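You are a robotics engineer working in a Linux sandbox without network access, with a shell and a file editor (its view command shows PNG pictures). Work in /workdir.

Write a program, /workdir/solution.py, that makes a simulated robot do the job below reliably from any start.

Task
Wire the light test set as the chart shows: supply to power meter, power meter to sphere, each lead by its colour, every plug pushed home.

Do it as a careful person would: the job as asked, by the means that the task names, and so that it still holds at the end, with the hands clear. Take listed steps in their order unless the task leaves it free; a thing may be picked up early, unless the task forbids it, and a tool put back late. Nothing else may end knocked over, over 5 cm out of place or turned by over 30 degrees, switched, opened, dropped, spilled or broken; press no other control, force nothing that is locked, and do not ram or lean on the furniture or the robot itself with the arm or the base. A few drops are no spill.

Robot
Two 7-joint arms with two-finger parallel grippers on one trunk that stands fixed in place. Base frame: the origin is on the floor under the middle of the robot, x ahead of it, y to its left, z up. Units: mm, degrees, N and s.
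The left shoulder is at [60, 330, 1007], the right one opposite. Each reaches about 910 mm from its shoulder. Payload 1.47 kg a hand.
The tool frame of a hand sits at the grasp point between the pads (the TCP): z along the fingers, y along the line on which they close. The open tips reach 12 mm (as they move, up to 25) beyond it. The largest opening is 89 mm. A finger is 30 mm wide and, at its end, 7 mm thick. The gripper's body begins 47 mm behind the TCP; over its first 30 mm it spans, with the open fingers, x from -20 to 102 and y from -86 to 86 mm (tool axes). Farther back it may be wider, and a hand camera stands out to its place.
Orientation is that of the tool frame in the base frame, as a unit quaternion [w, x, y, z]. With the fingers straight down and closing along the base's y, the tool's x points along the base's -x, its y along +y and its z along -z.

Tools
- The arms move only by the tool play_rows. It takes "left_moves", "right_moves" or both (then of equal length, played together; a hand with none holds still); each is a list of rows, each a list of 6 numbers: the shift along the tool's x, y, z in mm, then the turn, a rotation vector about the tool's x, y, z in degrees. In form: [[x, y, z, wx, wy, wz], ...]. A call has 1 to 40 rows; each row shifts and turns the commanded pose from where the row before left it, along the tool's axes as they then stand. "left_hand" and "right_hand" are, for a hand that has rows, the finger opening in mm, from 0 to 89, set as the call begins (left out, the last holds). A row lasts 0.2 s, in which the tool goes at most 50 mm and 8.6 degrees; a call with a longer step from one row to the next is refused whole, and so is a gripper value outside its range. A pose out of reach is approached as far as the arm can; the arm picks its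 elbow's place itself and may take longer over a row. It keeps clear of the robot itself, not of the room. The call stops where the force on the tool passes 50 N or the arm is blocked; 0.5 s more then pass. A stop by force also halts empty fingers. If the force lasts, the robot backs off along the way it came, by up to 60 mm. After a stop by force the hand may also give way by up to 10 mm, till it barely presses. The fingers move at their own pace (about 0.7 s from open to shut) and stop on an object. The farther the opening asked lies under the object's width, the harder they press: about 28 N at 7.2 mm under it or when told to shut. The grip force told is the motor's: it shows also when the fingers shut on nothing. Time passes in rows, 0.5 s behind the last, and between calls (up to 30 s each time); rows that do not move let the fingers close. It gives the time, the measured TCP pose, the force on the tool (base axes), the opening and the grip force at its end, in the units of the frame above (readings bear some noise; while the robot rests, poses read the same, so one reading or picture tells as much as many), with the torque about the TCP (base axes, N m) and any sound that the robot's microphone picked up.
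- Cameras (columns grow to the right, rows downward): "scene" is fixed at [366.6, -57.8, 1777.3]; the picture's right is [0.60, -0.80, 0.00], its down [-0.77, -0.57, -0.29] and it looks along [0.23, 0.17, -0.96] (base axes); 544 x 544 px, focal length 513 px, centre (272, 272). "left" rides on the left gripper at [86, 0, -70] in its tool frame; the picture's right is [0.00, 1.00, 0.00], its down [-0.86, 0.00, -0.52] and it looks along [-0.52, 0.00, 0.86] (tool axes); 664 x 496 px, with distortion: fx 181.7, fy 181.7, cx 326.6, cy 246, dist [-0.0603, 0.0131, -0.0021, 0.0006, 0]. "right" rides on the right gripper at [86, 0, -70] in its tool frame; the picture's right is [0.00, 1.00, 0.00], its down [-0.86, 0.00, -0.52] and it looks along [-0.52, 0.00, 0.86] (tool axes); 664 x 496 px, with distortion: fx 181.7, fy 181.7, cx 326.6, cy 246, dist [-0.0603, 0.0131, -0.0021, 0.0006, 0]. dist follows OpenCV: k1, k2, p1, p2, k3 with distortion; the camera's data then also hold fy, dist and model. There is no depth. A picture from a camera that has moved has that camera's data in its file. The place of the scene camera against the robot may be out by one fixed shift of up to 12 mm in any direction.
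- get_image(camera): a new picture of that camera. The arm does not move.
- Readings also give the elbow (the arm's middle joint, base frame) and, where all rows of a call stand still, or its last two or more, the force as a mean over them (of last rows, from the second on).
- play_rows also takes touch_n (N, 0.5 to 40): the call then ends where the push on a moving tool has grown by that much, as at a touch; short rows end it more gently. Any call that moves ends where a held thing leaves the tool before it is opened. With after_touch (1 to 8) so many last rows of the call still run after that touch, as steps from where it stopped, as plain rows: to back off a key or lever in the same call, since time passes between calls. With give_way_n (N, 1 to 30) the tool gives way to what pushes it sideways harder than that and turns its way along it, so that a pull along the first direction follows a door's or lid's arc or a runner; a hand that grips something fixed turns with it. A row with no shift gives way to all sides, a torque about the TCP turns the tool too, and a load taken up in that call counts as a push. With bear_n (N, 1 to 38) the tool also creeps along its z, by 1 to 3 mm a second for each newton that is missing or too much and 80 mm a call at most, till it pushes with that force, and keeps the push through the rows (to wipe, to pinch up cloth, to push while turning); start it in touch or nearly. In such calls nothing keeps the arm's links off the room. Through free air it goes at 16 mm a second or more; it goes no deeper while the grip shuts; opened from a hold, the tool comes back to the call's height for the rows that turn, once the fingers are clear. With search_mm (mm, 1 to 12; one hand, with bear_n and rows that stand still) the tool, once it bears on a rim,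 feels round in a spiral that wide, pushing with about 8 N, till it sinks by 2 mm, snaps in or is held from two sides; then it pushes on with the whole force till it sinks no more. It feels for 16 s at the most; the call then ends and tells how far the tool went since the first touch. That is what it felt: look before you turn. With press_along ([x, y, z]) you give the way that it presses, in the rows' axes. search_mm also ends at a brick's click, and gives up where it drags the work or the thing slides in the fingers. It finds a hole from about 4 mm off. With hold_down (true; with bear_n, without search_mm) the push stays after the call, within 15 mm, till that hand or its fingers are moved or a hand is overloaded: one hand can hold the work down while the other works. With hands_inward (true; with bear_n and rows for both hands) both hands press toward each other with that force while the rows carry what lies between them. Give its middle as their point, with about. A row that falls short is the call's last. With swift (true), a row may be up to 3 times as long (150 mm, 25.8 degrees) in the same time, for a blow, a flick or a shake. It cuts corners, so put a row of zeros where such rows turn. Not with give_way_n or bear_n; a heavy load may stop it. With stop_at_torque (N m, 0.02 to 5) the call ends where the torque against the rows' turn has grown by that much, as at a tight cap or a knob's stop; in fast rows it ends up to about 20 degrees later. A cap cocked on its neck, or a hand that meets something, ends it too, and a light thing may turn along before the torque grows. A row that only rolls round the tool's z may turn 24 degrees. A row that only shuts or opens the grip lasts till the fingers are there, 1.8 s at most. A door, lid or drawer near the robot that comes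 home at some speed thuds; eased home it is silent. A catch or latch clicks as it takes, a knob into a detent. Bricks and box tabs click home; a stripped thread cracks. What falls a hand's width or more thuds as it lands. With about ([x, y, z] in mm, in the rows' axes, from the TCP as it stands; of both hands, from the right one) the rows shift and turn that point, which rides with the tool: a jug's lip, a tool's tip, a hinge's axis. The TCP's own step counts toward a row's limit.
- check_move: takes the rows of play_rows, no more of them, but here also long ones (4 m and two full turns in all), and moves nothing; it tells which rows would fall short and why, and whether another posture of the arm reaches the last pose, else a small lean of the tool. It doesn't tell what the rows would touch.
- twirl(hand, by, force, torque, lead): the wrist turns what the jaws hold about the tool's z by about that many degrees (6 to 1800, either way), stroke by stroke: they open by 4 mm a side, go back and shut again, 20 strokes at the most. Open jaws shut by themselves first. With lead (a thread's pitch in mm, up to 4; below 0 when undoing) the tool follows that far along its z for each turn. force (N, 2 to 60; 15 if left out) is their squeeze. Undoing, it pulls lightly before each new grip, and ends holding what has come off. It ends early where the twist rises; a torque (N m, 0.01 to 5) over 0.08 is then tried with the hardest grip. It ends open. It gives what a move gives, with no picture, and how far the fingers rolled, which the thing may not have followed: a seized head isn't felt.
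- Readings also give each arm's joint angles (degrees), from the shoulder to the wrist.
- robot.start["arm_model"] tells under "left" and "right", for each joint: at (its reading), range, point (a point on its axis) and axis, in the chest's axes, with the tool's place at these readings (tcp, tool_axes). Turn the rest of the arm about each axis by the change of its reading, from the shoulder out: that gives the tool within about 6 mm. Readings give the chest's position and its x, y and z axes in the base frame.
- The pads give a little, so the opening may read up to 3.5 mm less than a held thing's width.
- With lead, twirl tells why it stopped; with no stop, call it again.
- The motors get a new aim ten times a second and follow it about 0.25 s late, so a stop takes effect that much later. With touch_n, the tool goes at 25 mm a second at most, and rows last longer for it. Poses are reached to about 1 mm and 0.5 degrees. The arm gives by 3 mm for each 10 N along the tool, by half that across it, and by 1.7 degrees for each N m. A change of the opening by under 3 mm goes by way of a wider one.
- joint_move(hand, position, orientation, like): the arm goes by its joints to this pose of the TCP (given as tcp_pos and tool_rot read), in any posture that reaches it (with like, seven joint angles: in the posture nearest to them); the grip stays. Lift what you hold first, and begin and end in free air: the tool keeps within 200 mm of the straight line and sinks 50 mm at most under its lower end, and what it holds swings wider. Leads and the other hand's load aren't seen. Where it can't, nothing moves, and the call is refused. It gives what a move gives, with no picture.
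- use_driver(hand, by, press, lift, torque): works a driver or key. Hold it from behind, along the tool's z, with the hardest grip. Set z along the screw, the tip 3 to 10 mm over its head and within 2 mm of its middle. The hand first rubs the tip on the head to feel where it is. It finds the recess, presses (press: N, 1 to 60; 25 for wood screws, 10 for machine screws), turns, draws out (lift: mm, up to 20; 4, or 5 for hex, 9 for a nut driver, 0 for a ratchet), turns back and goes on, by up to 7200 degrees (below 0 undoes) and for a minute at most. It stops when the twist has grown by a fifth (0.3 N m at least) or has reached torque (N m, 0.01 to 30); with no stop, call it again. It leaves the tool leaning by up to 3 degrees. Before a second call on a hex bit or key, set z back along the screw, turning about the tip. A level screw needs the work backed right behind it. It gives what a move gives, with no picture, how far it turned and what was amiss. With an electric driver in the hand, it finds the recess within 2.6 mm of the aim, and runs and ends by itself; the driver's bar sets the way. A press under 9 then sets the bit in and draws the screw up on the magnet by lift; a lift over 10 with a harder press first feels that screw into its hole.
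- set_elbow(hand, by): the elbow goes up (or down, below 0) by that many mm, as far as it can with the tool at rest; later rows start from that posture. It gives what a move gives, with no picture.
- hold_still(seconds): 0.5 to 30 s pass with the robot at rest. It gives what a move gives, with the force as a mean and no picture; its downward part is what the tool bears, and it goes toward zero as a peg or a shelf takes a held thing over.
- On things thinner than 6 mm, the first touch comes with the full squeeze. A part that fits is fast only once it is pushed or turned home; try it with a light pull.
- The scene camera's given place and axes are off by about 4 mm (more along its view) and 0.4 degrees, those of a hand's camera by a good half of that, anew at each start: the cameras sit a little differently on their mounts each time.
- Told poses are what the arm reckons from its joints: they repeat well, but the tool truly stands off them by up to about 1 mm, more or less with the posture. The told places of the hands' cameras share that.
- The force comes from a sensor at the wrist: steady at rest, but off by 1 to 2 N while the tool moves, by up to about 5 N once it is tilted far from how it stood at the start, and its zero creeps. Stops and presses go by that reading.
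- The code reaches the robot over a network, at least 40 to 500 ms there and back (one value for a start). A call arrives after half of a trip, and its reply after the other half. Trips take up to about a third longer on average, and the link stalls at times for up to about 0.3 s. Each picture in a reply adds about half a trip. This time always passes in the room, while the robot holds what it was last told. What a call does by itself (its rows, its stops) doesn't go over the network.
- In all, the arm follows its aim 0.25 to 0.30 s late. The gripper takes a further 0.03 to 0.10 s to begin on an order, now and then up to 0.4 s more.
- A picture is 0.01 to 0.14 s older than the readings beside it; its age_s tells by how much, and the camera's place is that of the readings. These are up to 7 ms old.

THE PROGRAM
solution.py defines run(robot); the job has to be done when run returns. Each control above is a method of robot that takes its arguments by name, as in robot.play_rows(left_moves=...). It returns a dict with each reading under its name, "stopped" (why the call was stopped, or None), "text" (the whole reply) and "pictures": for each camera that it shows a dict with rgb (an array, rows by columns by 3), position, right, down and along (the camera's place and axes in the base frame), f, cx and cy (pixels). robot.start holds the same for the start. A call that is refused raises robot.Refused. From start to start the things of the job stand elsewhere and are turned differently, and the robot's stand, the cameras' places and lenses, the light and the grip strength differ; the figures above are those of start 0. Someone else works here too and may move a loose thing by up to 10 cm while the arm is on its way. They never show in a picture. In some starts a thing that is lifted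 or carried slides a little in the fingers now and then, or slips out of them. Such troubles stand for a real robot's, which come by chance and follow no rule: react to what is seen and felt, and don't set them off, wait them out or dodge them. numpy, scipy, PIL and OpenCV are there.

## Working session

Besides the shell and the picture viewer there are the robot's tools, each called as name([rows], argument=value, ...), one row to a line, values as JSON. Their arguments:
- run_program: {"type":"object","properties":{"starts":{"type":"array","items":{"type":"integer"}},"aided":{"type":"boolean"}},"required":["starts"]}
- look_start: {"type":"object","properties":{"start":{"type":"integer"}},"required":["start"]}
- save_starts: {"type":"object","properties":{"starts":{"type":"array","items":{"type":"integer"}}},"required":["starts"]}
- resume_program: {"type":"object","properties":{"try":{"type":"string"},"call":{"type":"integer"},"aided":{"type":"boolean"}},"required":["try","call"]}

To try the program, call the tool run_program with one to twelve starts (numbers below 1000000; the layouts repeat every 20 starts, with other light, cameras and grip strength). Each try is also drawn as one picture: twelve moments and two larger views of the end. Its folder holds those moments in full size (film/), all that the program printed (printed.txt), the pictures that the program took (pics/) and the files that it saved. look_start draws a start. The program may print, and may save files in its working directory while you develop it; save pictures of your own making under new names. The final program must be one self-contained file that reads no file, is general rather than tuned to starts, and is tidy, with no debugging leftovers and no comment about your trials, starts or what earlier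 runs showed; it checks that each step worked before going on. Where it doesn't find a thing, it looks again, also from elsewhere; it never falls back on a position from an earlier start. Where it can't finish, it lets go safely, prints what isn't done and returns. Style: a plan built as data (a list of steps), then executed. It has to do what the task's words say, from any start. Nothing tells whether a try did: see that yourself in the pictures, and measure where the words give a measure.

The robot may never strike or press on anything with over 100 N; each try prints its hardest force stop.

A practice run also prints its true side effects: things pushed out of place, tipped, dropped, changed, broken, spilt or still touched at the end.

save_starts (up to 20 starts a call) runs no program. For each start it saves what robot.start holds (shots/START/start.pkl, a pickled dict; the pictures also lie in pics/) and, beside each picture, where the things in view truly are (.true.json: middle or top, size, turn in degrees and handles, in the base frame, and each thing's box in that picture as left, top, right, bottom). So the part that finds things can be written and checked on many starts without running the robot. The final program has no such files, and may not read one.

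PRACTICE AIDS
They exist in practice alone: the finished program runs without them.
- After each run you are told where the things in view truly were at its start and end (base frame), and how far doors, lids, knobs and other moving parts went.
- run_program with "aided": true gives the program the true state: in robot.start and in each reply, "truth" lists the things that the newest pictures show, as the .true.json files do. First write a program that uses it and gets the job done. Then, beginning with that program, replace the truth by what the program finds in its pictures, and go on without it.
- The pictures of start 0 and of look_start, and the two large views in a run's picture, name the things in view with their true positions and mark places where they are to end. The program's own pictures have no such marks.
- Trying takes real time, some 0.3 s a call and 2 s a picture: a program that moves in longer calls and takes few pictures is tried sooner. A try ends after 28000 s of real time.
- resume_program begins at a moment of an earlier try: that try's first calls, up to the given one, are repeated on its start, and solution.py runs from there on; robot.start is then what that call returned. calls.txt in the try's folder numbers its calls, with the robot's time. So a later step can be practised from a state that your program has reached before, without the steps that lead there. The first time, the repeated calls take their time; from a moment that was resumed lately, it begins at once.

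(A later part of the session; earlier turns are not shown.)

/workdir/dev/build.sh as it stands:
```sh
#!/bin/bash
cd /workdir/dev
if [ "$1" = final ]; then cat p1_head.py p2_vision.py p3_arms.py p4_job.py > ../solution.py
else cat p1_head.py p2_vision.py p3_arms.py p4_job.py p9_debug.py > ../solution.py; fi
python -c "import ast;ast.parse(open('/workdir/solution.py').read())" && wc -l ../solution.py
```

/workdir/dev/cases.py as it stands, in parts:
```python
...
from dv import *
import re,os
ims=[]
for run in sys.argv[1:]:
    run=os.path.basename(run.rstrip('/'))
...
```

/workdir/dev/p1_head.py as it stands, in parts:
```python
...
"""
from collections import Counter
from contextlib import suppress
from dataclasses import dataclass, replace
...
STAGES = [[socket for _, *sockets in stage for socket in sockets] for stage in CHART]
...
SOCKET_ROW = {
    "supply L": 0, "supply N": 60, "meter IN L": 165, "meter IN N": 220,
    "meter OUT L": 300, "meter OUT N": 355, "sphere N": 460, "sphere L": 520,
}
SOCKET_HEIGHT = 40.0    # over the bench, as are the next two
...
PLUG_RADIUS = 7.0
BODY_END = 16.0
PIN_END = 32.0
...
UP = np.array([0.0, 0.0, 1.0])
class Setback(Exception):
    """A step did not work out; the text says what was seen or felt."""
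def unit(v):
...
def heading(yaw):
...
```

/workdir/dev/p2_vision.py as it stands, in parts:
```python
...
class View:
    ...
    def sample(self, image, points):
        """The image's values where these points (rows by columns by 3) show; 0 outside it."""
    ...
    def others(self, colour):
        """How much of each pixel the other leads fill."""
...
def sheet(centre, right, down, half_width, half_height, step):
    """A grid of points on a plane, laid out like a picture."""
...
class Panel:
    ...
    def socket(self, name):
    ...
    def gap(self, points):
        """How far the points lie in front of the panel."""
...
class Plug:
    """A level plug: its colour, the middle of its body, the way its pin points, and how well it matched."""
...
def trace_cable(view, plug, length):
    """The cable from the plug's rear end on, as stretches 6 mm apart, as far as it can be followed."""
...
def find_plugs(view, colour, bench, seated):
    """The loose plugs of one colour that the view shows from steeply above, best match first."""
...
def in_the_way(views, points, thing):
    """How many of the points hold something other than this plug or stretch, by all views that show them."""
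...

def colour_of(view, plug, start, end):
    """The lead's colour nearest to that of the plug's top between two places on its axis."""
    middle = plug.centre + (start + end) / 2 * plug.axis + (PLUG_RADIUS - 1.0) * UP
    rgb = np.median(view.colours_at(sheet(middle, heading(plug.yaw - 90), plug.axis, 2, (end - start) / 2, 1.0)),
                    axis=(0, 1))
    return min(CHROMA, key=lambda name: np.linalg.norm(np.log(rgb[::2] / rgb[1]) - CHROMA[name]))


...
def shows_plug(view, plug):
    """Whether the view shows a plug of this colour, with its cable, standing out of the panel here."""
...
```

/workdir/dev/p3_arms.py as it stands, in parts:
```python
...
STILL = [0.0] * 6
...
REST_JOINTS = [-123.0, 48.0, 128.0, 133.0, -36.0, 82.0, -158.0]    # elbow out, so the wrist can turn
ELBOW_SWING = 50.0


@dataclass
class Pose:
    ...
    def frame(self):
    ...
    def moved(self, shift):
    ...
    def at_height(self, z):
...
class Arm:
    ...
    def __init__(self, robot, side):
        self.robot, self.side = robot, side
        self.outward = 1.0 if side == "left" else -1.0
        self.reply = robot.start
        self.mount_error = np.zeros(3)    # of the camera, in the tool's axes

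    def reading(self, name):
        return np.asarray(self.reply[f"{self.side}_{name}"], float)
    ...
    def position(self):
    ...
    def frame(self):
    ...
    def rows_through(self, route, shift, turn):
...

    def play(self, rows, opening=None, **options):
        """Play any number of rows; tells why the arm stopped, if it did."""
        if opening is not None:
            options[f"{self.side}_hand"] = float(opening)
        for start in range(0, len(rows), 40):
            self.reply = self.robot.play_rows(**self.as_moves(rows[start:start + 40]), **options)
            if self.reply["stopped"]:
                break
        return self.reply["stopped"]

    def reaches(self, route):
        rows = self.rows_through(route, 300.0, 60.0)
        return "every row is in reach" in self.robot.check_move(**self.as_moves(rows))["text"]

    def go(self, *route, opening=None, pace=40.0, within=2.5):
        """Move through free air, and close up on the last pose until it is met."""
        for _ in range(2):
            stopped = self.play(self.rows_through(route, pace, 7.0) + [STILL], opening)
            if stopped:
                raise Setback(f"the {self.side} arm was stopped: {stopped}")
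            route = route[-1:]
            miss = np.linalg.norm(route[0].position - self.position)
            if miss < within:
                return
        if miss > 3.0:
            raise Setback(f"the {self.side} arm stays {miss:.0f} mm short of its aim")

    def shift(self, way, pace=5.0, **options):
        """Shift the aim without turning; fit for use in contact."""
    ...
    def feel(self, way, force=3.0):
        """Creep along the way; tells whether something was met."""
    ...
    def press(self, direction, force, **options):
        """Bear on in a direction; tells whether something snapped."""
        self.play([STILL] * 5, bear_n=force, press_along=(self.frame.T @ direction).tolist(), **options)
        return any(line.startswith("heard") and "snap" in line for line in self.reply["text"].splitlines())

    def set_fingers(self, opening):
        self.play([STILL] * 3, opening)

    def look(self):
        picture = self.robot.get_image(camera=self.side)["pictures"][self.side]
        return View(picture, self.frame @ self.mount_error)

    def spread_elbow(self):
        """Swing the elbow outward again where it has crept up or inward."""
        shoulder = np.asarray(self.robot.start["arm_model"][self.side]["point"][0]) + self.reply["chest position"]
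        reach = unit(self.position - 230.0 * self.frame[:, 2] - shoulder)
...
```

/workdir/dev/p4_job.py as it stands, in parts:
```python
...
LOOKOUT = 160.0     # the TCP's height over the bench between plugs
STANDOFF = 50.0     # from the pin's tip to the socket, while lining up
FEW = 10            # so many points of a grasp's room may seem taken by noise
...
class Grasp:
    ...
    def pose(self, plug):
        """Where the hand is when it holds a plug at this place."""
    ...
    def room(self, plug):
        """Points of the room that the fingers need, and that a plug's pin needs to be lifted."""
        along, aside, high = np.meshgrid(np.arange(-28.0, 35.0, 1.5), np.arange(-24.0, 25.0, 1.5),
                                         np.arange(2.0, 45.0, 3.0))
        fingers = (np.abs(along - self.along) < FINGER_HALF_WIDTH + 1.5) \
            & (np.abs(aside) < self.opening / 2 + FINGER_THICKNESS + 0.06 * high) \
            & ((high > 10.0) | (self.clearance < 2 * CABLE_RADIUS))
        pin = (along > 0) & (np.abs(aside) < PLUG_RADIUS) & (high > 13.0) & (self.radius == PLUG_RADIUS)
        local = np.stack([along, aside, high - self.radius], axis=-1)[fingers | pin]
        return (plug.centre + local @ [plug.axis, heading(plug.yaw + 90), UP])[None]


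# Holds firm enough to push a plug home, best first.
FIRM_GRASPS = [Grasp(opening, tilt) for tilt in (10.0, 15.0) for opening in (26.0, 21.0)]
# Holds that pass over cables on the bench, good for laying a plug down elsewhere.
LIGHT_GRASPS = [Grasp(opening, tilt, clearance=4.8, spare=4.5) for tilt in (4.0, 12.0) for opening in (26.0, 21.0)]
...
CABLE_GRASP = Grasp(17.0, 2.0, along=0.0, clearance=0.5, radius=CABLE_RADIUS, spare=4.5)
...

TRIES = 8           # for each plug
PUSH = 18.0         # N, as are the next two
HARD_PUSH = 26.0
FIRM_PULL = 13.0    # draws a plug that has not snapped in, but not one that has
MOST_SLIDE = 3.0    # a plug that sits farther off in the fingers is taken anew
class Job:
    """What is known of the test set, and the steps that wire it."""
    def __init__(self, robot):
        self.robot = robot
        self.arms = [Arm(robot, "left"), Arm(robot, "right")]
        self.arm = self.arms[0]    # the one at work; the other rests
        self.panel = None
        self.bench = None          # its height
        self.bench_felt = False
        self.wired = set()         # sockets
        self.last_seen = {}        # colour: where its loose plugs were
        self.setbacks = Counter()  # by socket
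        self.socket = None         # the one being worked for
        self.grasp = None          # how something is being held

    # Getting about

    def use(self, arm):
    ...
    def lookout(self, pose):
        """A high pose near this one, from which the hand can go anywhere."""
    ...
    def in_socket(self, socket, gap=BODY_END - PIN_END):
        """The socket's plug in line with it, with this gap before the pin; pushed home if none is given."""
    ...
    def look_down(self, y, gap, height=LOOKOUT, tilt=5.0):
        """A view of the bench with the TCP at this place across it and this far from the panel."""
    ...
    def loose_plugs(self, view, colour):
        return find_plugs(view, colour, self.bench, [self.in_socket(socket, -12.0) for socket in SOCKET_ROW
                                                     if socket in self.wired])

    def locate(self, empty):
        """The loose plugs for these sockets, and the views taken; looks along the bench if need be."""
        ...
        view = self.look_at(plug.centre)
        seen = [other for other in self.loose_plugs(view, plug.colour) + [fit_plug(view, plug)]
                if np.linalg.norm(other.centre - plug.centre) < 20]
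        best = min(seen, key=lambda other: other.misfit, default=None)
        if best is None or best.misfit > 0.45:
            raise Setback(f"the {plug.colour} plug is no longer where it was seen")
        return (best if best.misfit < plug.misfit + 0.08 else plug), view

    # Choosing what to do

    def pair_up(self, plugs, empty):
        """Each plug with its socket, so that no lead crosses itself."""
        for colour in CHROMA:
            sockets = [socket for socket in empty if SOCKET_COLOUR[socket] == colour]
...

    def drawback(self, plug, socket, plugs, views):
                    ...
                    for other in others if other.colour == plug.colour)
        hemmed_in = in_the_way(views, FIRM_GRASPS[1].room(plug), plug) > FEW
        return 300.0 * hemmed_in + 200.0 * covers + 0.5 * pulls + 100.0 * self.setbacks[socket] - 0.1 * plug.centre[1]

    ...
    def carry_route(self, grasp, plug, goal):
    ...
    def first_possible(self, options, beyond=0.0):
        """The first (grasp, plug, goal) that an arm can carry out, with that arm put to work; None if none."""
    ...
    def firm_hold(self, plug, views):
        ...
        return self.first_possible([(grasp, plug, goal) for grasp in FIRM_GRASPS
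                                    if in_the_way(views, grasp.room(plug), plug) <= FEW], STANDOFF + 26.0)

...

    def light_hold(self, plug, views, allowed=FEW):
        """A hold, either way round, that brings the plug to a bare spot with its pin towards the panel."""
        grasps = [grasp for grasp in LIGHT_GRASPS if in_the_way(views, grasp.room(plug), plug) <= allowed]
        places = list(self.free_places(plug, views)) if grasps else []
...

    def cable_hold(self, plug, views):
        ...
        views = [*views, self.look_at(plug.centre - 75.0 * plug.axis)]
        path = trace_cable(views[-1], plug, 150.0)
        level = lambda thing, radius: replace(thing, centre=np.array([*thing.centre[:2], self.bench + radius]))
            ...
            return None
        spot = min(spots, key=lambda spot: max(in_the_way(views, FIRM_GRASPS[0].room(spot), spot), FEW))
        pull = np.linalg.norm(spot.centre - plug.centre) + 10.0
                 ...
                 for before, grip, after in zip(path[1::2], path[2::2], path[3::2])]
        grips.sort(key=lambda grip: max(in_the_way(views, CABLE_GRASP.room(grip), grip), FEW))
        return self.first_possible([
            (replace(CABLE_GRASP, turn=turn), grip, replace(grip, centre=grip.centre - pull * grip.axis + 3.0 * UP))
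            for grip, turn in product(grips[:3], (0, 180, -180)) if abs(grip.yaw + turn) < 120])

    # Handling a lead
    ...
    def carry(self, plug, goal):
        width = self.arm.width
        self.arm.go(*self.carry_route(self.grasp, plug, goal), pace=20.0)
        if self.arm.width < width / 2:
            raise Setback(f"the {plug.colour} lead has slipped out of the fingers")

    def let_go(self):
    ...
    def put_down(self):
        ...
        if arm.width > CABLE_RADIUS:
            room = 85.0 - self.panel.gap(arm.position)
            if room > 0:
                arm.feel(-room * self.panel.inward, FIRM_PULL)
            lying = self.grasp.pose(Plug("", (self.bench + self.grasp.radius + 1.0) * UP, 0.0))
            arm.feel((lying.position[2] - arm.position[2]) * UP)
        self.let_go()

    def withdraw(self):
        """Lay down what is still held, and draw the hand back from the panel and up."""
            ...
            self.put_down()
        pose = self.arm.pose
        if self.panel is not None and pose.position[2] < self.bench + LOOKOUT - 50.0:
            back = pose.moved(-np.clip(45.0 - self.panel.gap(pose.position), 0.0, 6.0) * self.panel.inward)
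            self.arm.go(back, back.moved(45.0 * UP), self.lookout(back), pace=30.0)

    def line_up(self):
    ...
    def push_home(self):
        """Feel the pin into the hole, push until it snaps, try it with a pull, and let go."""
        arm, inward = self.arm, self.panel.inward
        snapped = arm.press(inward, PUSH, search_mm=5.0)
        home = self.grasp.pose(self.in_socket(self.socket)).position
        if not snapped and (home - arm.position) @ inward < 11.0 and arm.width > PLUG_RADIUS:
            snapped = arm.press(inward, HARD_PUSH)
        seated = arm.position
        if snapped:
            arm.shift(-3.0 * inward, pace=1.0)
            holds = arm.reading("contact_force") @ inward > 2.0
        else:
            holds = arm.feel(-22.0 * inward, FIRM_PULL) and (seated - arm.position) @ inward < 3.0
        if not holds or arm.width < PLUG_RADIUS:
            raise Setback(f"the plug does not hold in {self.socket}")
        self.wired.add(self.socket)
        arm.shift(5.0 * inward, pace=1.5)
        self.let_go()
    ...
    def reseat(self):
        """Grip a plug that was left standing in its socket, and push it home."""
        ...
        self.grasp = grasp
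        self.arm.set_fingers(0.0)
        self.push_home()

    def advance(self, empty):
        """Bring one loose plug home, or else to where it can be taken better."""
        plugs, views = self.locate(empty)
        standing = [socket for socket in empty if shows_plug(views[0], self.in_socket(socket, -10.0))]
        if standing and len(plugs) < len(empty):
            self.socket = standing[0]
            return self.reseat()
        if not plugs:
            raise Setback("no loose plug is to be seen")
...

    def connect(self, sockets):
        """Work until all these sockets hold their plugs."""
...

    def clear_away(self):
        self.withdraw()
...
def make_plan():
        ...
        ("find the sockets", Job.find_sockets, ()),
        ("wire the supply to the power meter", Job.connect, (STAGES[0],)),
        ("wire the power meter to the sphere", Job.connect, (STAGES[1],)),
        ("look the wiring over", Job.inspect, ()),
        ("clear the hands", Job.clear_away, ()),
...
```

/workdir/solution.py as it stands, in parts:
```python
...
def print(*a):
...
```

View /workdir/dev/m1.png

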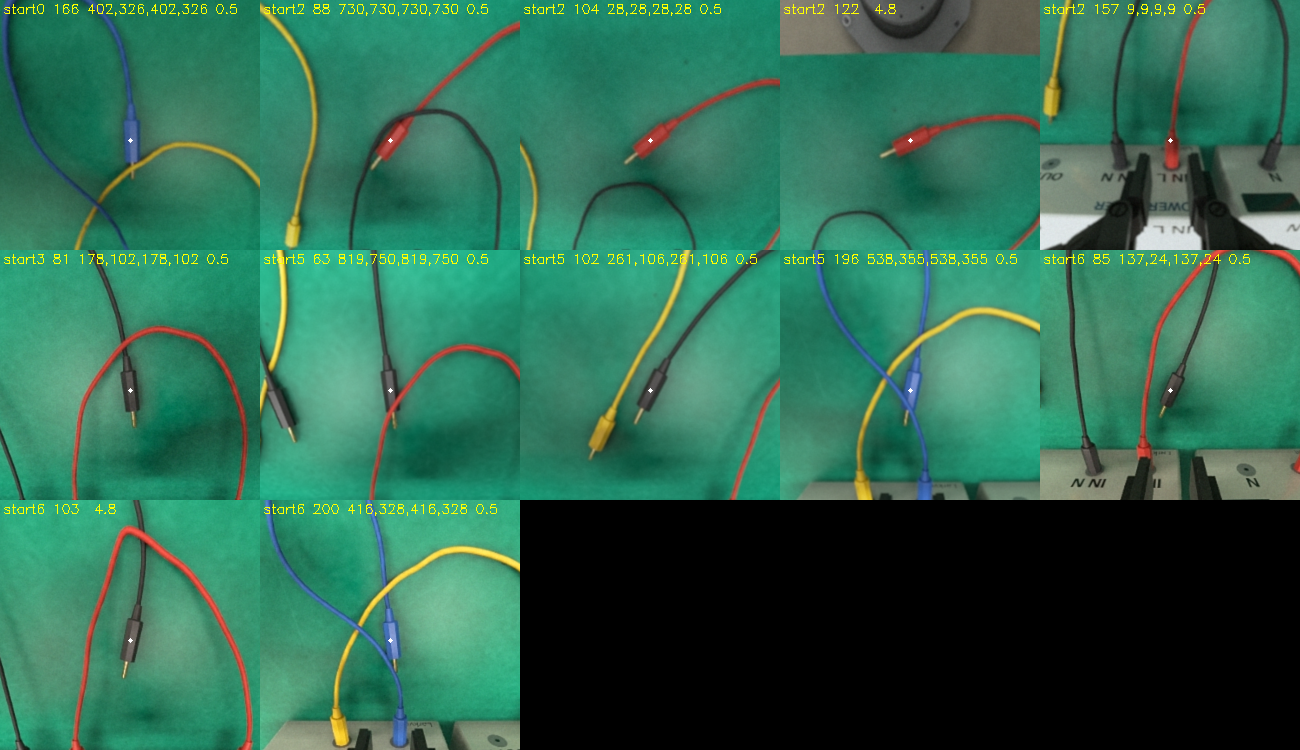

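```bash
cd /workdir/dev && python - <<'E'
def edit(fn,pairs):
    s=open(fn).read()
    for a,b in pairs:
        assert s.count(a)==1,(fn,s.count(a),a)
        s=s.replace(a,b)
    open(fn,'w').write(s)
edit('p3_arms.py',[
('''        self.mount_error = np.zeros(3)    # of the camera, in the tool's axes
''','''        self.mount_error = np.zeros(3)    # of the camera, in the tool's axes
        self.sounds = set()               # heard, and not yet attended to
'''),
('''**options)
            if self.reply["stopped"]:
                break
        return self.reply["stopped"]
''','''**options)
            for line in self.reply["text"].splitlines():
                if line.startswith("heard"):
                    self.sounds.update(re.findall(r"\\w+", line))
            if self.reply["stopped"]:
                break
        return self.reply["stopped"]

    def has_heard(self, sound):
        """Whether this sound has come since it was last asked for."""
        heard = sound in self.sounds
        self.sounds.discard(sound)
        return heard
'''),
('''pace=40.0, within=2.5):''','''pace=40.0, within=2.5, **options):'''),
('''+ [STILL], opening)
''','''+ [STILL], opening, **options)
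'''),
('''        self.play([STILL] * 5, bear_n=force, press_along=(self.frame.T @ direction).tolist(), **options)
        return any(line.startswith("heard") and "snap" in line for line in self.reply["text"].splitlines())
''','''        self.play([STILL] * 5, bear_n=force, press_along=(self.frame.T @ direction).tolist(), **options)
        return self.has_heard("snap")

    def load(self, direction):
        """The force on the hand in this direction."""
        return float(self.reading("contact_force") @ direction)

    def ease(self, direction):
        """Give way along a direction until the hand neither pushes nor pulls."""
        for _ in range(4):
            if abs(self.load(direction)) > 3.0:
                self.shift(GIVE * self.load(direction) * direction, pace=1.5)
'''),
('''ELBOW_SWING = 50.0
''','''ELBOW_SWING = 50.0
GIVE = 0.35    # mm by which a held plug yields for each N
'''),
])
edit('p1_head.py',[('from collections import Counter\n','import re\nfrom collections import Counter\n')])
edit('p2_vision.py',[
('''def colour_of(view''','''def crossing(view, start, end, colour):
    """How much the view shows of other leads on the strip between two places."""
    way = unit((end - start) * [1, 1, 0])
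    strip = sheet((start + end) / 2, np.cross(way, UP), way, 10, np.linalg.norm(end - start) / 2 + 15, 2.0)
    return int((view.sample(view.others(colour), strip) > 0.4).sum())


def colour_of(view'''),
])
edit('p4_job.py',[
('for opening in (26.0, 21.0)]\n# Holds that','for opening in (26.0, 21.0, 18.0)]\n# Holds that'),
('''PUSH = 18.0         # N, as are the next two
HARD_PUSH = 26.0
''','''PUSH = 18.0         # N, as are the next three
HARD_PUSH = 26.0
SNAG = 7.0          # a pull that tells of a cable drawn taut
'''),
('''        self.wired = set()         # sockets
''','''        self.wired = set()         # sockets whose plugs are home
        self.doubtful = set()      # sockets in which a plug may stand without being home
'''),
('''        return find_plugs(view, colour, self.bench, [self.in_socket(socket, -12.0) for socket in SOCKET_ROW
                                                     if socket in self.wired])
''','''        return find_plugs(view, colour, self.bench, [self.in_socket(socket, -12.0) for socket in SOCKET_ROW])
'''),
('''    # Choosing what to do

''','''    def unseen(self, sockets, gap):
        """Those of the sockets that show no plug of their colour, looked at from up to three places."""
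        y = np.mean([self.panel.socket(socket)[1] for socket in sockets])
        for aside in (0.0, 70.0, -70.0):
            if sockets:
                view = self.look_down(y + aside, 60.0)
                sockets = [socket for socket in sockets if not shows_plug(view, self.in_socket(socket, gap))]
        return sockets

    # Choosing what to do

    def crowding(self, views, grasp, thing):
        """How much is in a grasp's way. Cables arch up only near the sockets."""
        room = grasp.room(thing)
        arch = np.maximum(SOCKET_HEIGHT + 5.0 - (self.panel.gap(room) - 90.0) / 3.0, 17.0)
        return max(in_the_way(views, room[room[:, 2] < self.bench + arch][None], thing) - FEW, 0)

'''),
("UP])[None]\n","UP])\n"),
("        return (plug.centre + local @ [plug.axis, heading(plug.yaw + 90), UP])\n","        return plug.centre + local @ [plug.axis, heading(plug.yaw + 90), UP]\n"),
("hemmed_in = in_the_way(views, FIRM_GRASPS[1].room(plug), plug) > FEW","hemmed_in = self.crowding(views, FIRM_GRASPS[2], plug) > 0"),
("if in_the_way(views, grasp.room(plug), plug) <= FEW], STANDOFF","if not self.crowding(views, grasp, plug)], STANDOFF"),
("views, allowed=FEW):","views, allowed=0):"),
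("if in_the_way(views, grasp.room(plug), plug) <= allowed]","if self.crowding(views, grasp, plug) <= allowed]"),
("path = trace_cable(views[-1], plug, 150.0)","path = trace_cable(views[-1], plug, 180.0)"),
("max(in_the_way(views, FIRM_GRASPS[0].room(spot), spot), FEW))","self.crowding(views, FIRM_GRASPS[0], spot))"),
('''        grips.sort(key=lambda grip: max(in_the_way(views, CABLE_GRASP.room(grip), grip), FEW))
        return self.first_possible([
            (replace(CABLE_GRASP, turn=turn), grip, replace(grip, centre=grip.centre - pull * grip.axis + 3.0 * UP))
            for grip, turn in product(grips[:3], (0, 180, -180)) if abs(grip.yaw + turn) < 120])
''','''        tows = [(grip, replace(grip, centre=grip.centre - pull * grip.axis + 3.0 * UP)) for grip in grips]
        tows.sort(key=lambda tow: self.crowding(views, CABLE_GRASP, tow[0])
                  + 3 * crossing(views[-1], tow[0].centre, tow[1].centre, plug.colour))
        return self.first_possible([(replace(CABLE_GRASP, turn=turn), grip, goal)
                                    for (grip, goal), turn in product(tows[:3], (0, 180, -180))
                                    if abs(grip.yaw + turn) < 120])
'''),
('''        self.arm.go(*self.carry_route(self.grasp, plug, goal), pace=20.0)
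''','''        self.arm.go(*self.carry_route(self.grasp, plug, goal), pace=20.0, touch_n=SNAG)
'''),
('''            room = 85.0 - self.panel.gap(arm.position)
            if room > 0:
                arm.feel(-room * self.panel.inward, FIRM_PULL)
            lying = self.grasp.pose(Plug("", (self.bench + self.grasp.radius + 1.0) * UP, 0.0))
            arm.feel((lying.position[2] - arm.position[2]) * UP)
        self.let_go()
''','''            arm.ease(self.panel.inward)
            room = 85.0 - self.panel.gap(arm.position)
            stuck = room > 0 and arm.feel(-room * self.panel.inward, FIRM_PULL)
            lying = self.grasp.pose(Plug("", (self.bench + self.grasp.radius + 1.0) * UP, 0.0))
            if not stuck:
                arm.feel((lying.position[2] - arm.position[2]) * UP, SNAG)
        self.let_go()
'''),
('''        pose = self.arm.pose
        if self.panel is not None and pose.position[2] < self.bench + LOOKOUT - 50.0:
            back = pose.moved(-np.clip(45.0 - self.panel.gap(pose.position), 0.0, 6.0) * self.panel.inward)
            self.arm.go(back, back.moved(45.0 * UP), self.lookout(back), pace=30.0)
''','''        arm = self.arm
        if self.panel is None or arm.position[2] > self.bench + LOOKOUT - 50.0:
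            return
        for _ in range(4):
            back = arm.pose.moved(-np.clip(45.0 - self.panel.gap(arm.position), 0.0, 6.0) * self.panel.inward)
            route = [back, back.at_height(self.bench + 110.0), self.lookout(back)]
            if not arm.play(arm.rows_through(route, 30.0, 7.0), touch_n=SNAG):
                return
            # A cable that has caught on a finger drops off when it is slackened.
            arm.feel(np.clip(self.panel.gap(arm.position) - 60.0, 0.0, 30.0) * self.panel.inward - 8.0 * UP, FIRM_PULL)
        raise Setback("the hand is caught in a cable")
'''),
('''        snapped = arm.press(inward, PUSH, search_mm=5.0)
''','''        self.doubtful.add(self.socket)
        snapped = arm.press(inward, PUSH, search_mm=5.0)
'''),
('''        seated = arm.position
        if snapped:
            arm.shift(-3.0 * inward, pace=1.0)
            holds = arm.reading("contact_force") @ inward > 2.0
        else:
            holds = arm.feel(-22.0 * inward, FIRM_PULL) and (seated - arm.position) @ inward < 3.0
        if not holds or arm.width < PLUG_RADIUS:
            raise Setback(f"the plug does not hold in {self.socket}")
        self.wired.add(self.socket)
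''','''        arm.ease(inward)
        seated, slack = arm.position, arm.load(inward)
        if snapped:
            arm.shift(-3.0 * inward, pace=1.0)
            holds = arm.load(inward) - slack > 3.0
        else:
            holds = arm.feel(-22.0 * inward, FIRM_PULL) and (seated - arm.position) @ inward < 3.0
        if not holds or arm.width < PLUG_RADIUS:
            raise Setback(f"the plug does not hold in {self.socket}")
        self.doubtful.remove(self.socket)
        self.wired.add(self.socket)
'''),
('''        self.arm.set_fingers(0.0)
        self.push_home()
''','''        self.arm.set_fingers(0.0)
        if self.arm.width < PLUG_RADIUS:
            raise Setback(f"the fingers found no plug in {self.socket}")
        self.push_home()
'''),
('''        plugs, views = self.locate(empty)
        standing = [socket for socket in empty if shows_plug(views[0], self.in_socket(socket, -10.0))]
        if standing and len(plugs) < len(empty):
            self.socket = standing[0]
            return self.reseat()
''','''        for socket in sorted(self.doubtful.intersection(empty)):
            self.doubtful.remove(socket)
            if not self.unseen([socket], -10.0):
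                self.socket = socket
                return self.reseat()
        plugs, views = self.locate(empty)
'''),
])
s=open('p4_job.py').read()
a=s.index('    def connect(self'); b=s.index('    def clear_away')
s=s[:a]+'''    def still_empty(self, stages):
        """The sockets without a plug in the first stage that has any. A pop puts all plugs in doubt."""
        if any([arm.has_heard("pop") for arm in self.arms]):
            self.doubtful |= self.wired
            self.wired.clear()
        empty = ([socket for socket in stage if socket not in self.wired] for stage in stages)
        return next(filter(None, empty), [])

    def connect(self, stages):
        """Work until all sockets of these stages hold their plugs."""
        for _ in range(TRIES):
            try:
                self.withdraw()
                empty = self.still_empty(stages)
                if not empty:
                    return
                self.advance(empty)
            except (Setback, self.robot.Refused) as setback:
                print(f"Trying again: {setback}.")
                self.setbacks[self.socket] += 1
        raise Setback("the tries are used up")

    def inspect(self, stages):
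        """Look at the sockets of these stages, and wire again any that has lost its plug."""
        for sockets in stages[::-1]:
            lost = self.unseen(sockets, BODY_END - PIN_END)
            self.wired.difference_update(lost)
            self.doubtful.update(lost)
        self.connect(stages)

'''+s[b:]
s=s.replace("TRIES = 8           # for each plug","TRIES = 40          # for each stage")
s=s.replace('''Job.connect, (STAGES[0],)),
''','''Job.connect, (STAGES[:1],)),
        ("look those leads over", Job.inspect, (STAGES[:1],)),
''').replace("Job.connect, (STAGES[1],))","Job.connect, (STAGES,))").replace('''("look the wiring over", Job.inspect, ())''','''("look all leads over", Job.inspect, (STAGES,))''')
open('p4_job.py','w').write(s)
E
./build.sh; awk 'length>120' ../solution.py | head -3 | cut -c1-140; grep -h 'heard' ../runs/009_start2/calls.txt | head -3; grep -h -o 'heard.*' ../runs/009*/log.txt | sort | uniq -c
```

```text
1274 ../solution.py
                o = {a: b for a, b in k.items() if "moves" not in a and a not in ("press_along", "like", "orientation", "position", "hand")}
                     "F", np.array(r[h + "_contact_force"]), "w", r[h + "_gripper_width"], "J", np.array(r[h + "_joint angles"]).round().ast
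        e = "" if t is None or x.misfit == 0 else f" err({(x.centre - t[0]) @ x.axis:.1f},{(x.centre - t[0]) @ heading(x.yaw + 90):.1f},{x.c
      1 heard: pop
     49 heard: snap
```

```bash
cd /workdir/dev && python - <<'E'
s=open('p3_arms.py').read()
s=s.replace('''        """Bear on in a direction; tells whether something snapped."""
''','''        """Bear on in a direction; tells whether something snapped."""
        self.sounds.discard("snap")
''')
open('p3_arms.py','w').write(s)
E
./build.sh
```

```text
1275 ../solution.py
```

run_program(starts=[7,8,9,10,11,12,13,14], aided=true)

```text
start 7: the program ran to its end; ended at 558 s after 250 calls; force stops 0; side effects: none; picture: runs/010_start7/film.png
truly, at the start (base frame, mm): red lead middle [399.0, 157.0, 742.0]; red plug middle [521.0, 182.0, 747.0], turned -102.0 degrees; red plug middle [500.0, 85.0, 747.0], turned -102.0 degrees; black lead middle [490.0, -127.0, 743.0]; black plug middle [607.0, -84.0, 747.0], turned -93.0 degrees; black plug middle [601.0, -184.0, 747.0], turned -94.0 degrees; yellow lead middle [438.0, -190.0, 743.0]; yellow plug middle [552.0, -134.0, 747.0], turned -86.0 degrees; yellow plug middle [550.0, -235.0, 747.0], turned -87.0 degrees; blue lead middle [410.0, -283.0, 743.0]; blue plug middle [529.0, -305.0, 747.0], turned -124.0 degrees; blue plug middle [480.0, -389.0, 747.0], turned -124.0 degrees
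truly, at the end (base frame, mm): red lead middle [544.0, 76.0, 760.0]; red plug middle [652.0, 160.0, 780.0], turned -90.0 degrees; red plug middle [652.0, -5.0, 780.0], turned -90.0 degrees; black lead middle [543.0, 20.0, 760.0]; black plug middle [652.0, 100.0, 780.0], turned -90.0 degrees; black plug middle [652.0, -60.0, 780.0], turned -90.0 degrees; yellow lead middle [551.0, -255.0, 762.0]; yellow plug middle [651.0, -140.0, 780.0], turned -90.0 degrees; yellow plug middle [652.0, -360.0, 780.0], turned -90.0 degrees; blue lead middle [548.0, -263.0, 762.0]; blue plug middle [652.0, -195.0, 780.0], turned -90.0 degrees; blue plug middle [652.0, -300.0, 780.0], turned -90.0 degrees
Trying again: the right arm was stopped: stopped in row 5 (right hand): the force on the tool changed by as mu
Trying again: the right arm was stopped: stopped in row 7 (right hand): the force on the tool changed by as mu
All four leads are wired as the chart shows.

start 8: the program ran to its end; ended at 1251 s after 695 calls; force stops 0; side effects: none; picture: runs/010_start8/film.png
truly, at the start (base frame, mm): red lead middle [436.0, 287.0, 742.0]; red plug middle [550.0, 329.0, 747.0], turned -91.0 degrees; red plug middle [548.0, 231.0, 747.0], turned -98.0 degrees; black lead middle [417.0, 174.0, 742.0]; black plug middle [542.0, 182.0, 747.0], turned -103.0 degrees; black plug middle [507.0, 89.0, 747.0], turned -111.0 degrees; yellow lead middle [413.0, -61.0, 743.0]; yellow plug middle [509.0, 20.0, 747.0], turned -75.0 degrees; yellow plug middle [536.0, -77.0, 747.0], turned -73.0 degrees; blue lead middle [383.0, -149.0, 743.0]; blue plug middle [518.0, -162.0, 747.0], turned -108.0 degrees; blue plug middle [454.0, -231.0, 747.0], turned -112.0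 degrees
truly, at the end (base frame, mm): red lead middle [494.0, 227.0, 760.0]; red plug middle [602.0, 310.0, 780.0], turned -90.0 degrees; red plug middle [602.0, 145.0, 780.0], turned -90.0 degrees; black lead middle [494.0, 169.0, 759.0]; black plug middle [601.0, 250.0, 780.0], turned -90.0 degrees; black plug middle [602.0, 90.0, 780.0], turned -90.0 degrees; yellow lead middle [502.0, -99.0, 759.0]; yellow plug middle [602.0, 10.0, 780.0], turned -90.0 degrees; yellow plug middle [602.0, -210.0, 780.0], turned -90.0 degrees; blue lead middle [479.0, -131.0, 752.0]; blue plug middle [536.0, -223.0, 747.0], turned -131.0 degrees; blue plug middle [601.0, -150.0, 780.0], turned -90.0 degrees
, which is not the width they went for.
Trying again: the fingers shut to 16.7 mm, which is not the width they went for.
Trying again: the fingers shut to 16.7 mm, which is not the width they went for.
Trying again: the fingers shut to 16.7 mm, which is not the width they went for.
Trying again: the fingers shut to 16.7 mm, which is not the width they went for.
Trying again: the fingers shut to 16.7 mm, which is not the width they went for.
Trying again: the fingers shut to 16.7 mm, which is not the width they went for.
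Trying again: the fingers shut to 16.7 mm, which is not the width they went for.
Trying again: the fingers shut to 16.7 mm, which is not the width they went for.
Trying again: the fingers shut to 16.7 mm, which is not the width they went for.
Trying again: the fingers shut to 16.7 mm, which is not the width they went for.
Trying again: the fingers shut to 16.7 mm, which is not the width they went for.
Trying again: the fingers shut to 16.7 mm, which is not the width they went for.
Trying again: the fingers shut to 16.7 mm, which is not the width they went for.
Trying again: the fingers shut to 16.7 mm, which is not the width they went for.
Trying again: the fingers shut to 16.7 mm, which is not the width they went for.
Trying again: the fingers shut to 16.7 mm, which is not the width they went for.
Trying again: the fingers shut to 16.7 mm, which is not the width they went for.
Trying again: the fingers shut to 16.7 mm, which is not the width they went for.
Trying again: the fingers shut to 16.7 mm, which is not the width they went for.
Trying again: the fingers shut to 16.7 mm, which is not the width they went for.
Trying again: the fingers shut to 16.7 mm, which is not the width they went for.
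Trying again: the fingers shut to 16.7 mm, which is not the width they went for.
Trying again: the fingers shut to 16.7 mm, which is not the width they went for.
Trying again: the fingers shut to 16.7 mm, which is not the width they went for.
Trying again: the fingers shut to 16.7 mm, which is not the width they went for.
Trying again: the fingers shut to 16.7 mm, which is not the width they went for.
Trying again: the fingers shut to 16.7 mm, which is not the width they went for.
Trying again: the fingers shut to 16.7 mm, which is not the width they went for.
Trying again: the fingers shut to 16.7 mm, which is not the width they went for.
Stopped: the tries are used up. Not done: wire the power meter to the sphere; look all leads over; clear the h

start 9: the program ran to its end; ended at 416 s after 205 calls; force stops 0; side effects: none; picture: runs/010_start9/film.png
truly, at the start (base frame, mm): red lead middle [310.0, 292.0, 742.0]; red plug middle [415.0, 360.0, 747.0], turned -81.0 degrees; red plug middle [431.0, 261.0, 747.0], turned -81.0 degrees; black lead middle [393.0, 84.0, 742.0]; black plug middle [498.0, 150.0, 747.0], turned -82.0 degrees; black plug middle [513.0, 51.0, 747.0], turned -82.0 degrees; yellow lead middle [382.0, -71.0, 742.0]; yellow plug middle [479.0, 7.0, 747.0], turned -75.0 degrees; yellow plug middle [505.0, -90.0, 747.0], turned -75.0 degrees; blue lead middle [283.0, -91.0, 743.0]; blue plug middle [404.0, -59.0, 747.0], turned -96.0 degrees; blue plug middle [388.0, -154.0, 747.0], turned -98.0 degrees
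truly, at the end (base frame, mm): red lead middle [444.0, 229.0, 760.0]; red plug middle [552.0, 310.0, 780.0], turned -90.0 degrees; red plug middle [552.0, 145.0, 780.0], turned -90.0 degrees; black lead middle [444.0, 172.0, 761.0]; black plug middle [552.0, 250.0, 780.0], turned -89.0 degrees; black plug middle [552.0, 90.0, 780.0], turned -90.0 degrees; yellow lead middle [451.0, -99.0, 762.0]; yellow plug middle [552.0, 10.0, 780.0], turned -90.0 degrees; yellow plug middle [552.0, -210.0, 780.0], turned -91.0 degrees; blue lead middle [441.0, -100.0, 759.0]; blue plug middle [552.0, -45.0, 780.0], turned -90.0 degrees; blue plug middle [552.0, -150.0, 780.0], turned -90.0 degrees
All four leads are wired as the chart shows.

start 10: the program ran to its end; ended at 524 s after 207 calls; force stops 0; side effects: none; picture: runs/010_start10/film.png
truly, at the start (base frame, mm): red lead middle [434.0, 130.0, 742.0]; red plug middle [544.0, 189.0, 747.0], turned -86.0 degrees; red plug middle [551.0, 90.0, 747.0], turned -86.0 degrees; black lead middle [381.0, -51.0, 742.0]; black plug middle [493.0, 2.0, 747.0], turned -88.0 degrees; black plug middle [496.0, -98.0, 747.0], turned -88.0 degrees; yellow lead middle [420.0, -230.0, 743.0]; yellow plug middle [513.0, -153.0, 747.0], turned -71.0 degrees; yellow plug middle [546.0, -247.0, 747.0], turned -71.0 degrees; blue lead middle [317.0, -212.0, 741.0]; blue plug middle [441.0, -202.0, 747.0], turned -109.0 degrees; blue plug middle [409.0, -296.0, 747.0], turned -109.0 degrees
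truly, at the end (base frame, mm): red lead middle [494.0, 79.0, 760.0]; red plug middle [602.0, 160.0, 780.0], turned -90.0 degrees; red plug middle [602.0, -5.0, 780.0], turned -90.0 degrees; black lead middle [493.0, 18.0, 761.0]; black plug middle [602.0, 100.0, 780.0], turned -90.0 degrees; black plug middle [602.0, -60.0, 780.0], turned -90.0 degrees; yellow lead middle [502.0, -247.0, 760.0]; yellow plug middle [602.0, -140.0, 780.0], turned -90.0 degrees; yellow plug middle [602.0, -360.0, 780.0], turned -90.0 degrees; blue lead middle [490.0, -253.0, 760.0]; blue plug middle [602.0, -195.0, 780.0], turned -89.0 degrees; blue plug middle [602.0, -300.0, 780.0], turned -90.0 degrees
All four leads are wired as the chart shows.

start 11: the program ran to its end; ended at 411 s after 188 calls; force stops 0; side effects: none; picture: runs/010_start11/film.png
truly, at the start (base frame, mm): red lead middle [494.0, 279.0, 742.0]; red plug middle [612.0, 318.0, 747.0], turned -96.0 degrees; red plug middle [602.0, 219.0, 747.0], turned -96.0 degrees; black lead middle [534.0, 38.0, 742.0]; black plug middle [606.0, 139.0, 747.0], turned -59.0 degrees; black plug middle [657.0, 53.0, 747.0], turned -59.0 degrees; yellow lead middle [496.0, -89.0, 742.0]; yellow plug middle [615.0, -53.0, 747.0], turned -97.0 degrees; yellow plug middle [603.0, -152.0, 747.0], turned -97.0 degrees; blue lead middle [530.0, -248.0, 742.0]; blue plug middle [652.0, -224.0, 747.0], turned -103.0 degrees; blue plug middle [630.0, -321.0, 747.0], turned -103.0 degrees
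truly, at the end (base frame, mm): red lead middle [594.0, 178.0, 760.0]; red plug middle [702.0, 260.0, 780.0], turned -90.0 degrees; red plug middle [702.0, 95.0, 780.0], turned -90.0 degrees; black lead middle [594.0, 116.0, 760.0]; black plug middle [702.0, 200.0, 780.0], turned -90.0 degrees; black plug middle [702.0, 40.0, 780.0], turned -90.0 degrees; yellow lead middle [601.0, -149.0, 760.0]; yellow plug middle [702.0, -40.0, 780.0], turned -90.0 degrees; yellow plug middle [702.0, -260.0, 780.0], turned -90.0 degrees; blue lead middle [591.0, -142.0, 759.0]; blue plug middle [702.0, -95.0, 780.0], turned -89.0 degrees; blue plug middle [702.0, -200.0, 780.0], turned -90.0 degrees
All four leads are wired as the chart shows.

start 12: the program ran to its end; ended at 469 s after 207 calls; force stops 0; side effects: none; picture: runs/010_start12/film.png
truly, at the start (base frame, mm): red lead middle [318.0, 297.0, 742.0]; red plug middle [419.0, 369.0, 747.0], turned -79.0 degrees; red plug middle [439.0, 271.0, 747.0], turned -79.0 degrees; black lead middle [374.0, 84.0, 742.0]; black plug middle [467.0, 166.0, 747.0], turned -72.0 degrees; black plug middle [497.0, 71.0, 747.0], turned -75.0 degrees; yellow lead middle [361.0, 8.0, 744.0]; yellow plug middle [484.0, 9.0, 747.0], turned -115.0 degrees; yellow plug middle [445.0, -84.0, 747.0], turned -115.0 degrees; blue lead middle [299.0, -171.0, 742.0]; blue plug middle [422.0, -152.0, 747.0], turned -105.0 degrees; blue plug middle [396.0, -249.0, 747.0], turned -105.0 degrees
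truly, at the end (base frame, mm): red lead middle [444.0, 229.0, 761.0]; red plug middle [552.0, 310.0, 780.0], turned -90.0 degrees; red plug middle [552.0, 145.0, 780.0], turned -91.0 degrees; black lead middle [444.0, 168.0, 760.0]; black plug middle [552.0, 250.0, 780.0], turned -90.0 degrees; black plug middle [552.0, 90.0, 780.0], turned -90.0 degrees; yellow lead middle [452.0, -98.0, 760.0]; yellow plug middle [552.0, 10.0, 780.0], turned -90.0 degrees; yellow plug middle [552.0, -210.0, 780.0], turned -90.0 degrees; blue lead middle [441.0, -106.0, 760.0]; blue plug middle [552.0, -45.0, 780.0], turned -90.0 degrees; blue plug middle [552.0, -150.0, 780.0], turned -90.0 degrees
All four leads are wired as the chart shows.

start 13: the program ran to its end; ended at 1105 s after 572 calls; force stops 0; side effects: none; picture: runs/010_start13/film.png
truly, at the start (base frame, mm): red lead middle [464.0, 206.0, 742.0]; red plug middle [586.0, 233.0, 747.0], turned -102.0 degrees; red plug middle [566.0, 135.0, 747.0], turned -102.0 degrees; black lead middle [479.0, 11.0, 742.0]; black plug middle [596.0, 55.0, 747.0], turned -93.0 degrees; black plug middle [590.0, -45.0, 747.0], turned -93.0 degrees; yellow lead middle [442.0, -27.0, 743.0]; yellow plug middle [561.0, 6.0, 747.0], turned -98.0 degrees; yellow plug middle [548.0, -93.0, 747.0], turned -98.0 degrees; blue lead middle [488.0, -311.0, 742.0]; blue plug middle [595.0, -248.0, 747.0], turned -83.0 degrees; blue plug middle [607.0, -347.0, 747.0], turned -83.0 degrees
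truly, at the end (base frame, mm): red lead middle [544.0, 128.0, 759.0]; red plug middle [652.0, 210.0, 780.0], turned -90.0 degrees; red plug middle [652.0, 45.0, 780.0], turned -90.0 degrees; black lead middle [548.0, 83.0, 761.0]; black plug middle [652.0, 150.0, 780.0], turned -89.0 degrees; black plug middle [652.0, -10.0, 780.0], turned -90.0 degrees; yellow lead middle [550.0, -199.0, 763.0]; yellow plug middle [652.0, -90.0, 780.0], turned -90.0 degrees; yellow plug middle [652.0, -310.0, 780.0], turned -90.0 degrees; blue lead middle [542.0, -190.0, 758.0]; blue plug middle [652.0, -145.0, 780.0], turned -90.0 degrees; blue plug middle [652.0, -250.0, 780.0], turned -90.0 degrees
Trying again: the left arm was stopped: stopped in row 7 (left hand): the force on the tool changed by as much
Trying again: the fingers did not come down on the bench.
Trying again: the fingers did not come down on the bench.
Trying again: the fingers did not come down on the bench.
Trying again: the fingers did not come down on the bench.
Trying again: the fingers did not come down on the bench.
Trying again: the fingers did not come down on the bench.
Trying again: the fingers did not come down on the bench.
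Trying again: the fingers did not come down on the bench.
Trying again: the fingers did not come down on the bench.
Trying again: the fingers did not come down on the bench.
Trying again: the fingers did not come down on the bench.
Trying again: the fingers did not come down on the bench.
Trying again: the fingers did not come down on the bench.
Trying again: the fingers did not come down on the bench.
Trying again: the fingers did not come down on the bench.
Trying again: the fingers did not come down on the bench.
Trying again: the fingers did not come down on the bench.
Trying again: the fingers did not come down on the bench.
Trying again: the fingers did not come down on the bench.
Trying again: the fingers did not come down on the bench.
Trying again: the fingers did not come down on the bench.
Trying again: the fingers did not come down on the bench.
Trying again: the fingers did not come down on the bench.
Trying again: the fingers did not come down on the bench.
Trying again: the fingers did not come down on the bench.
Trying again: the fingers did not come down on the bench.
Trying again: the fingers did not come down on the bench.
Trying again: the fingers did not come down on the bench.
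Trying again: the fingers did not come down on the bench.
Trying again: the fingers did not come down on the bench.
All four leads are wired as the chart shows.

start 14: the program ran to its end; ended at 521 s after 231 calls; force stops 0; side effects: none; picture: runs/010_start14/film.png
truly, at the start (base frame, mm): red lead middle [473.0, 96.0, 742.0]; red plug middle [561.0, 184.0, 747.0], turned -69.0 degrees; red plug middle [597.0, 90.0, 747.0], turned -69.0 degrees; black lead middle [423.0, -39.0, 742.0]; black plug middle [535.0, 14.0, 747.0], turned -88.0 degrees; black plug middle [538.0, -86.0, 747.0], turned -88.0 degrees; yellow lead middle [473.0, -250.0, 744.0]; yellow plug middle [543.0, -148.0, 747.0], turned -58.0 degrees; yellow plug middle [597.0, -233.0, 747.0], turned -58.0 degrees; blue lead middle [477.0, -330.0, 742.0]; blue plug middle [599.0, -353.0, 747.0], turned -125.0 degrees; blue plug middle [542.0, -436.0, 747.0], turned -125.0 degrees
truly, at the end (base frame, mm): red lead middle [544.0, 77.0, 760.0]; red plug middle [652.0, 160.0, 780.0], turned -90.0 degrees; red plug middle [652.0, -5.0, 780.0], turned -90.0 degrees; black lead middle [544.0, 17.0, 760.0]; black plug middle [652.0, 100.0, 780.0], turned -90.0 degrees; black plug middle [652.0, -60.0, 780.0], turned -90.0 degrees; yellow lead middle [552.0, -250.0, 760.0]; yellow plug middle [652.0, -140.0, 780.0], turned -90.0 degrees; yellow plug middle [652.0, -360.0, 780.0], turned -90.0 degrees; blue lead middle [577.0, -211.0, 772.0]; blue plug middle [652.0, -195.0, 780.0], turned -90.0 degrees; blue plug middle [652.0, -300.0, 780.0], turned -90.0 degrees
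All four leads are wired as the chart shows.
```

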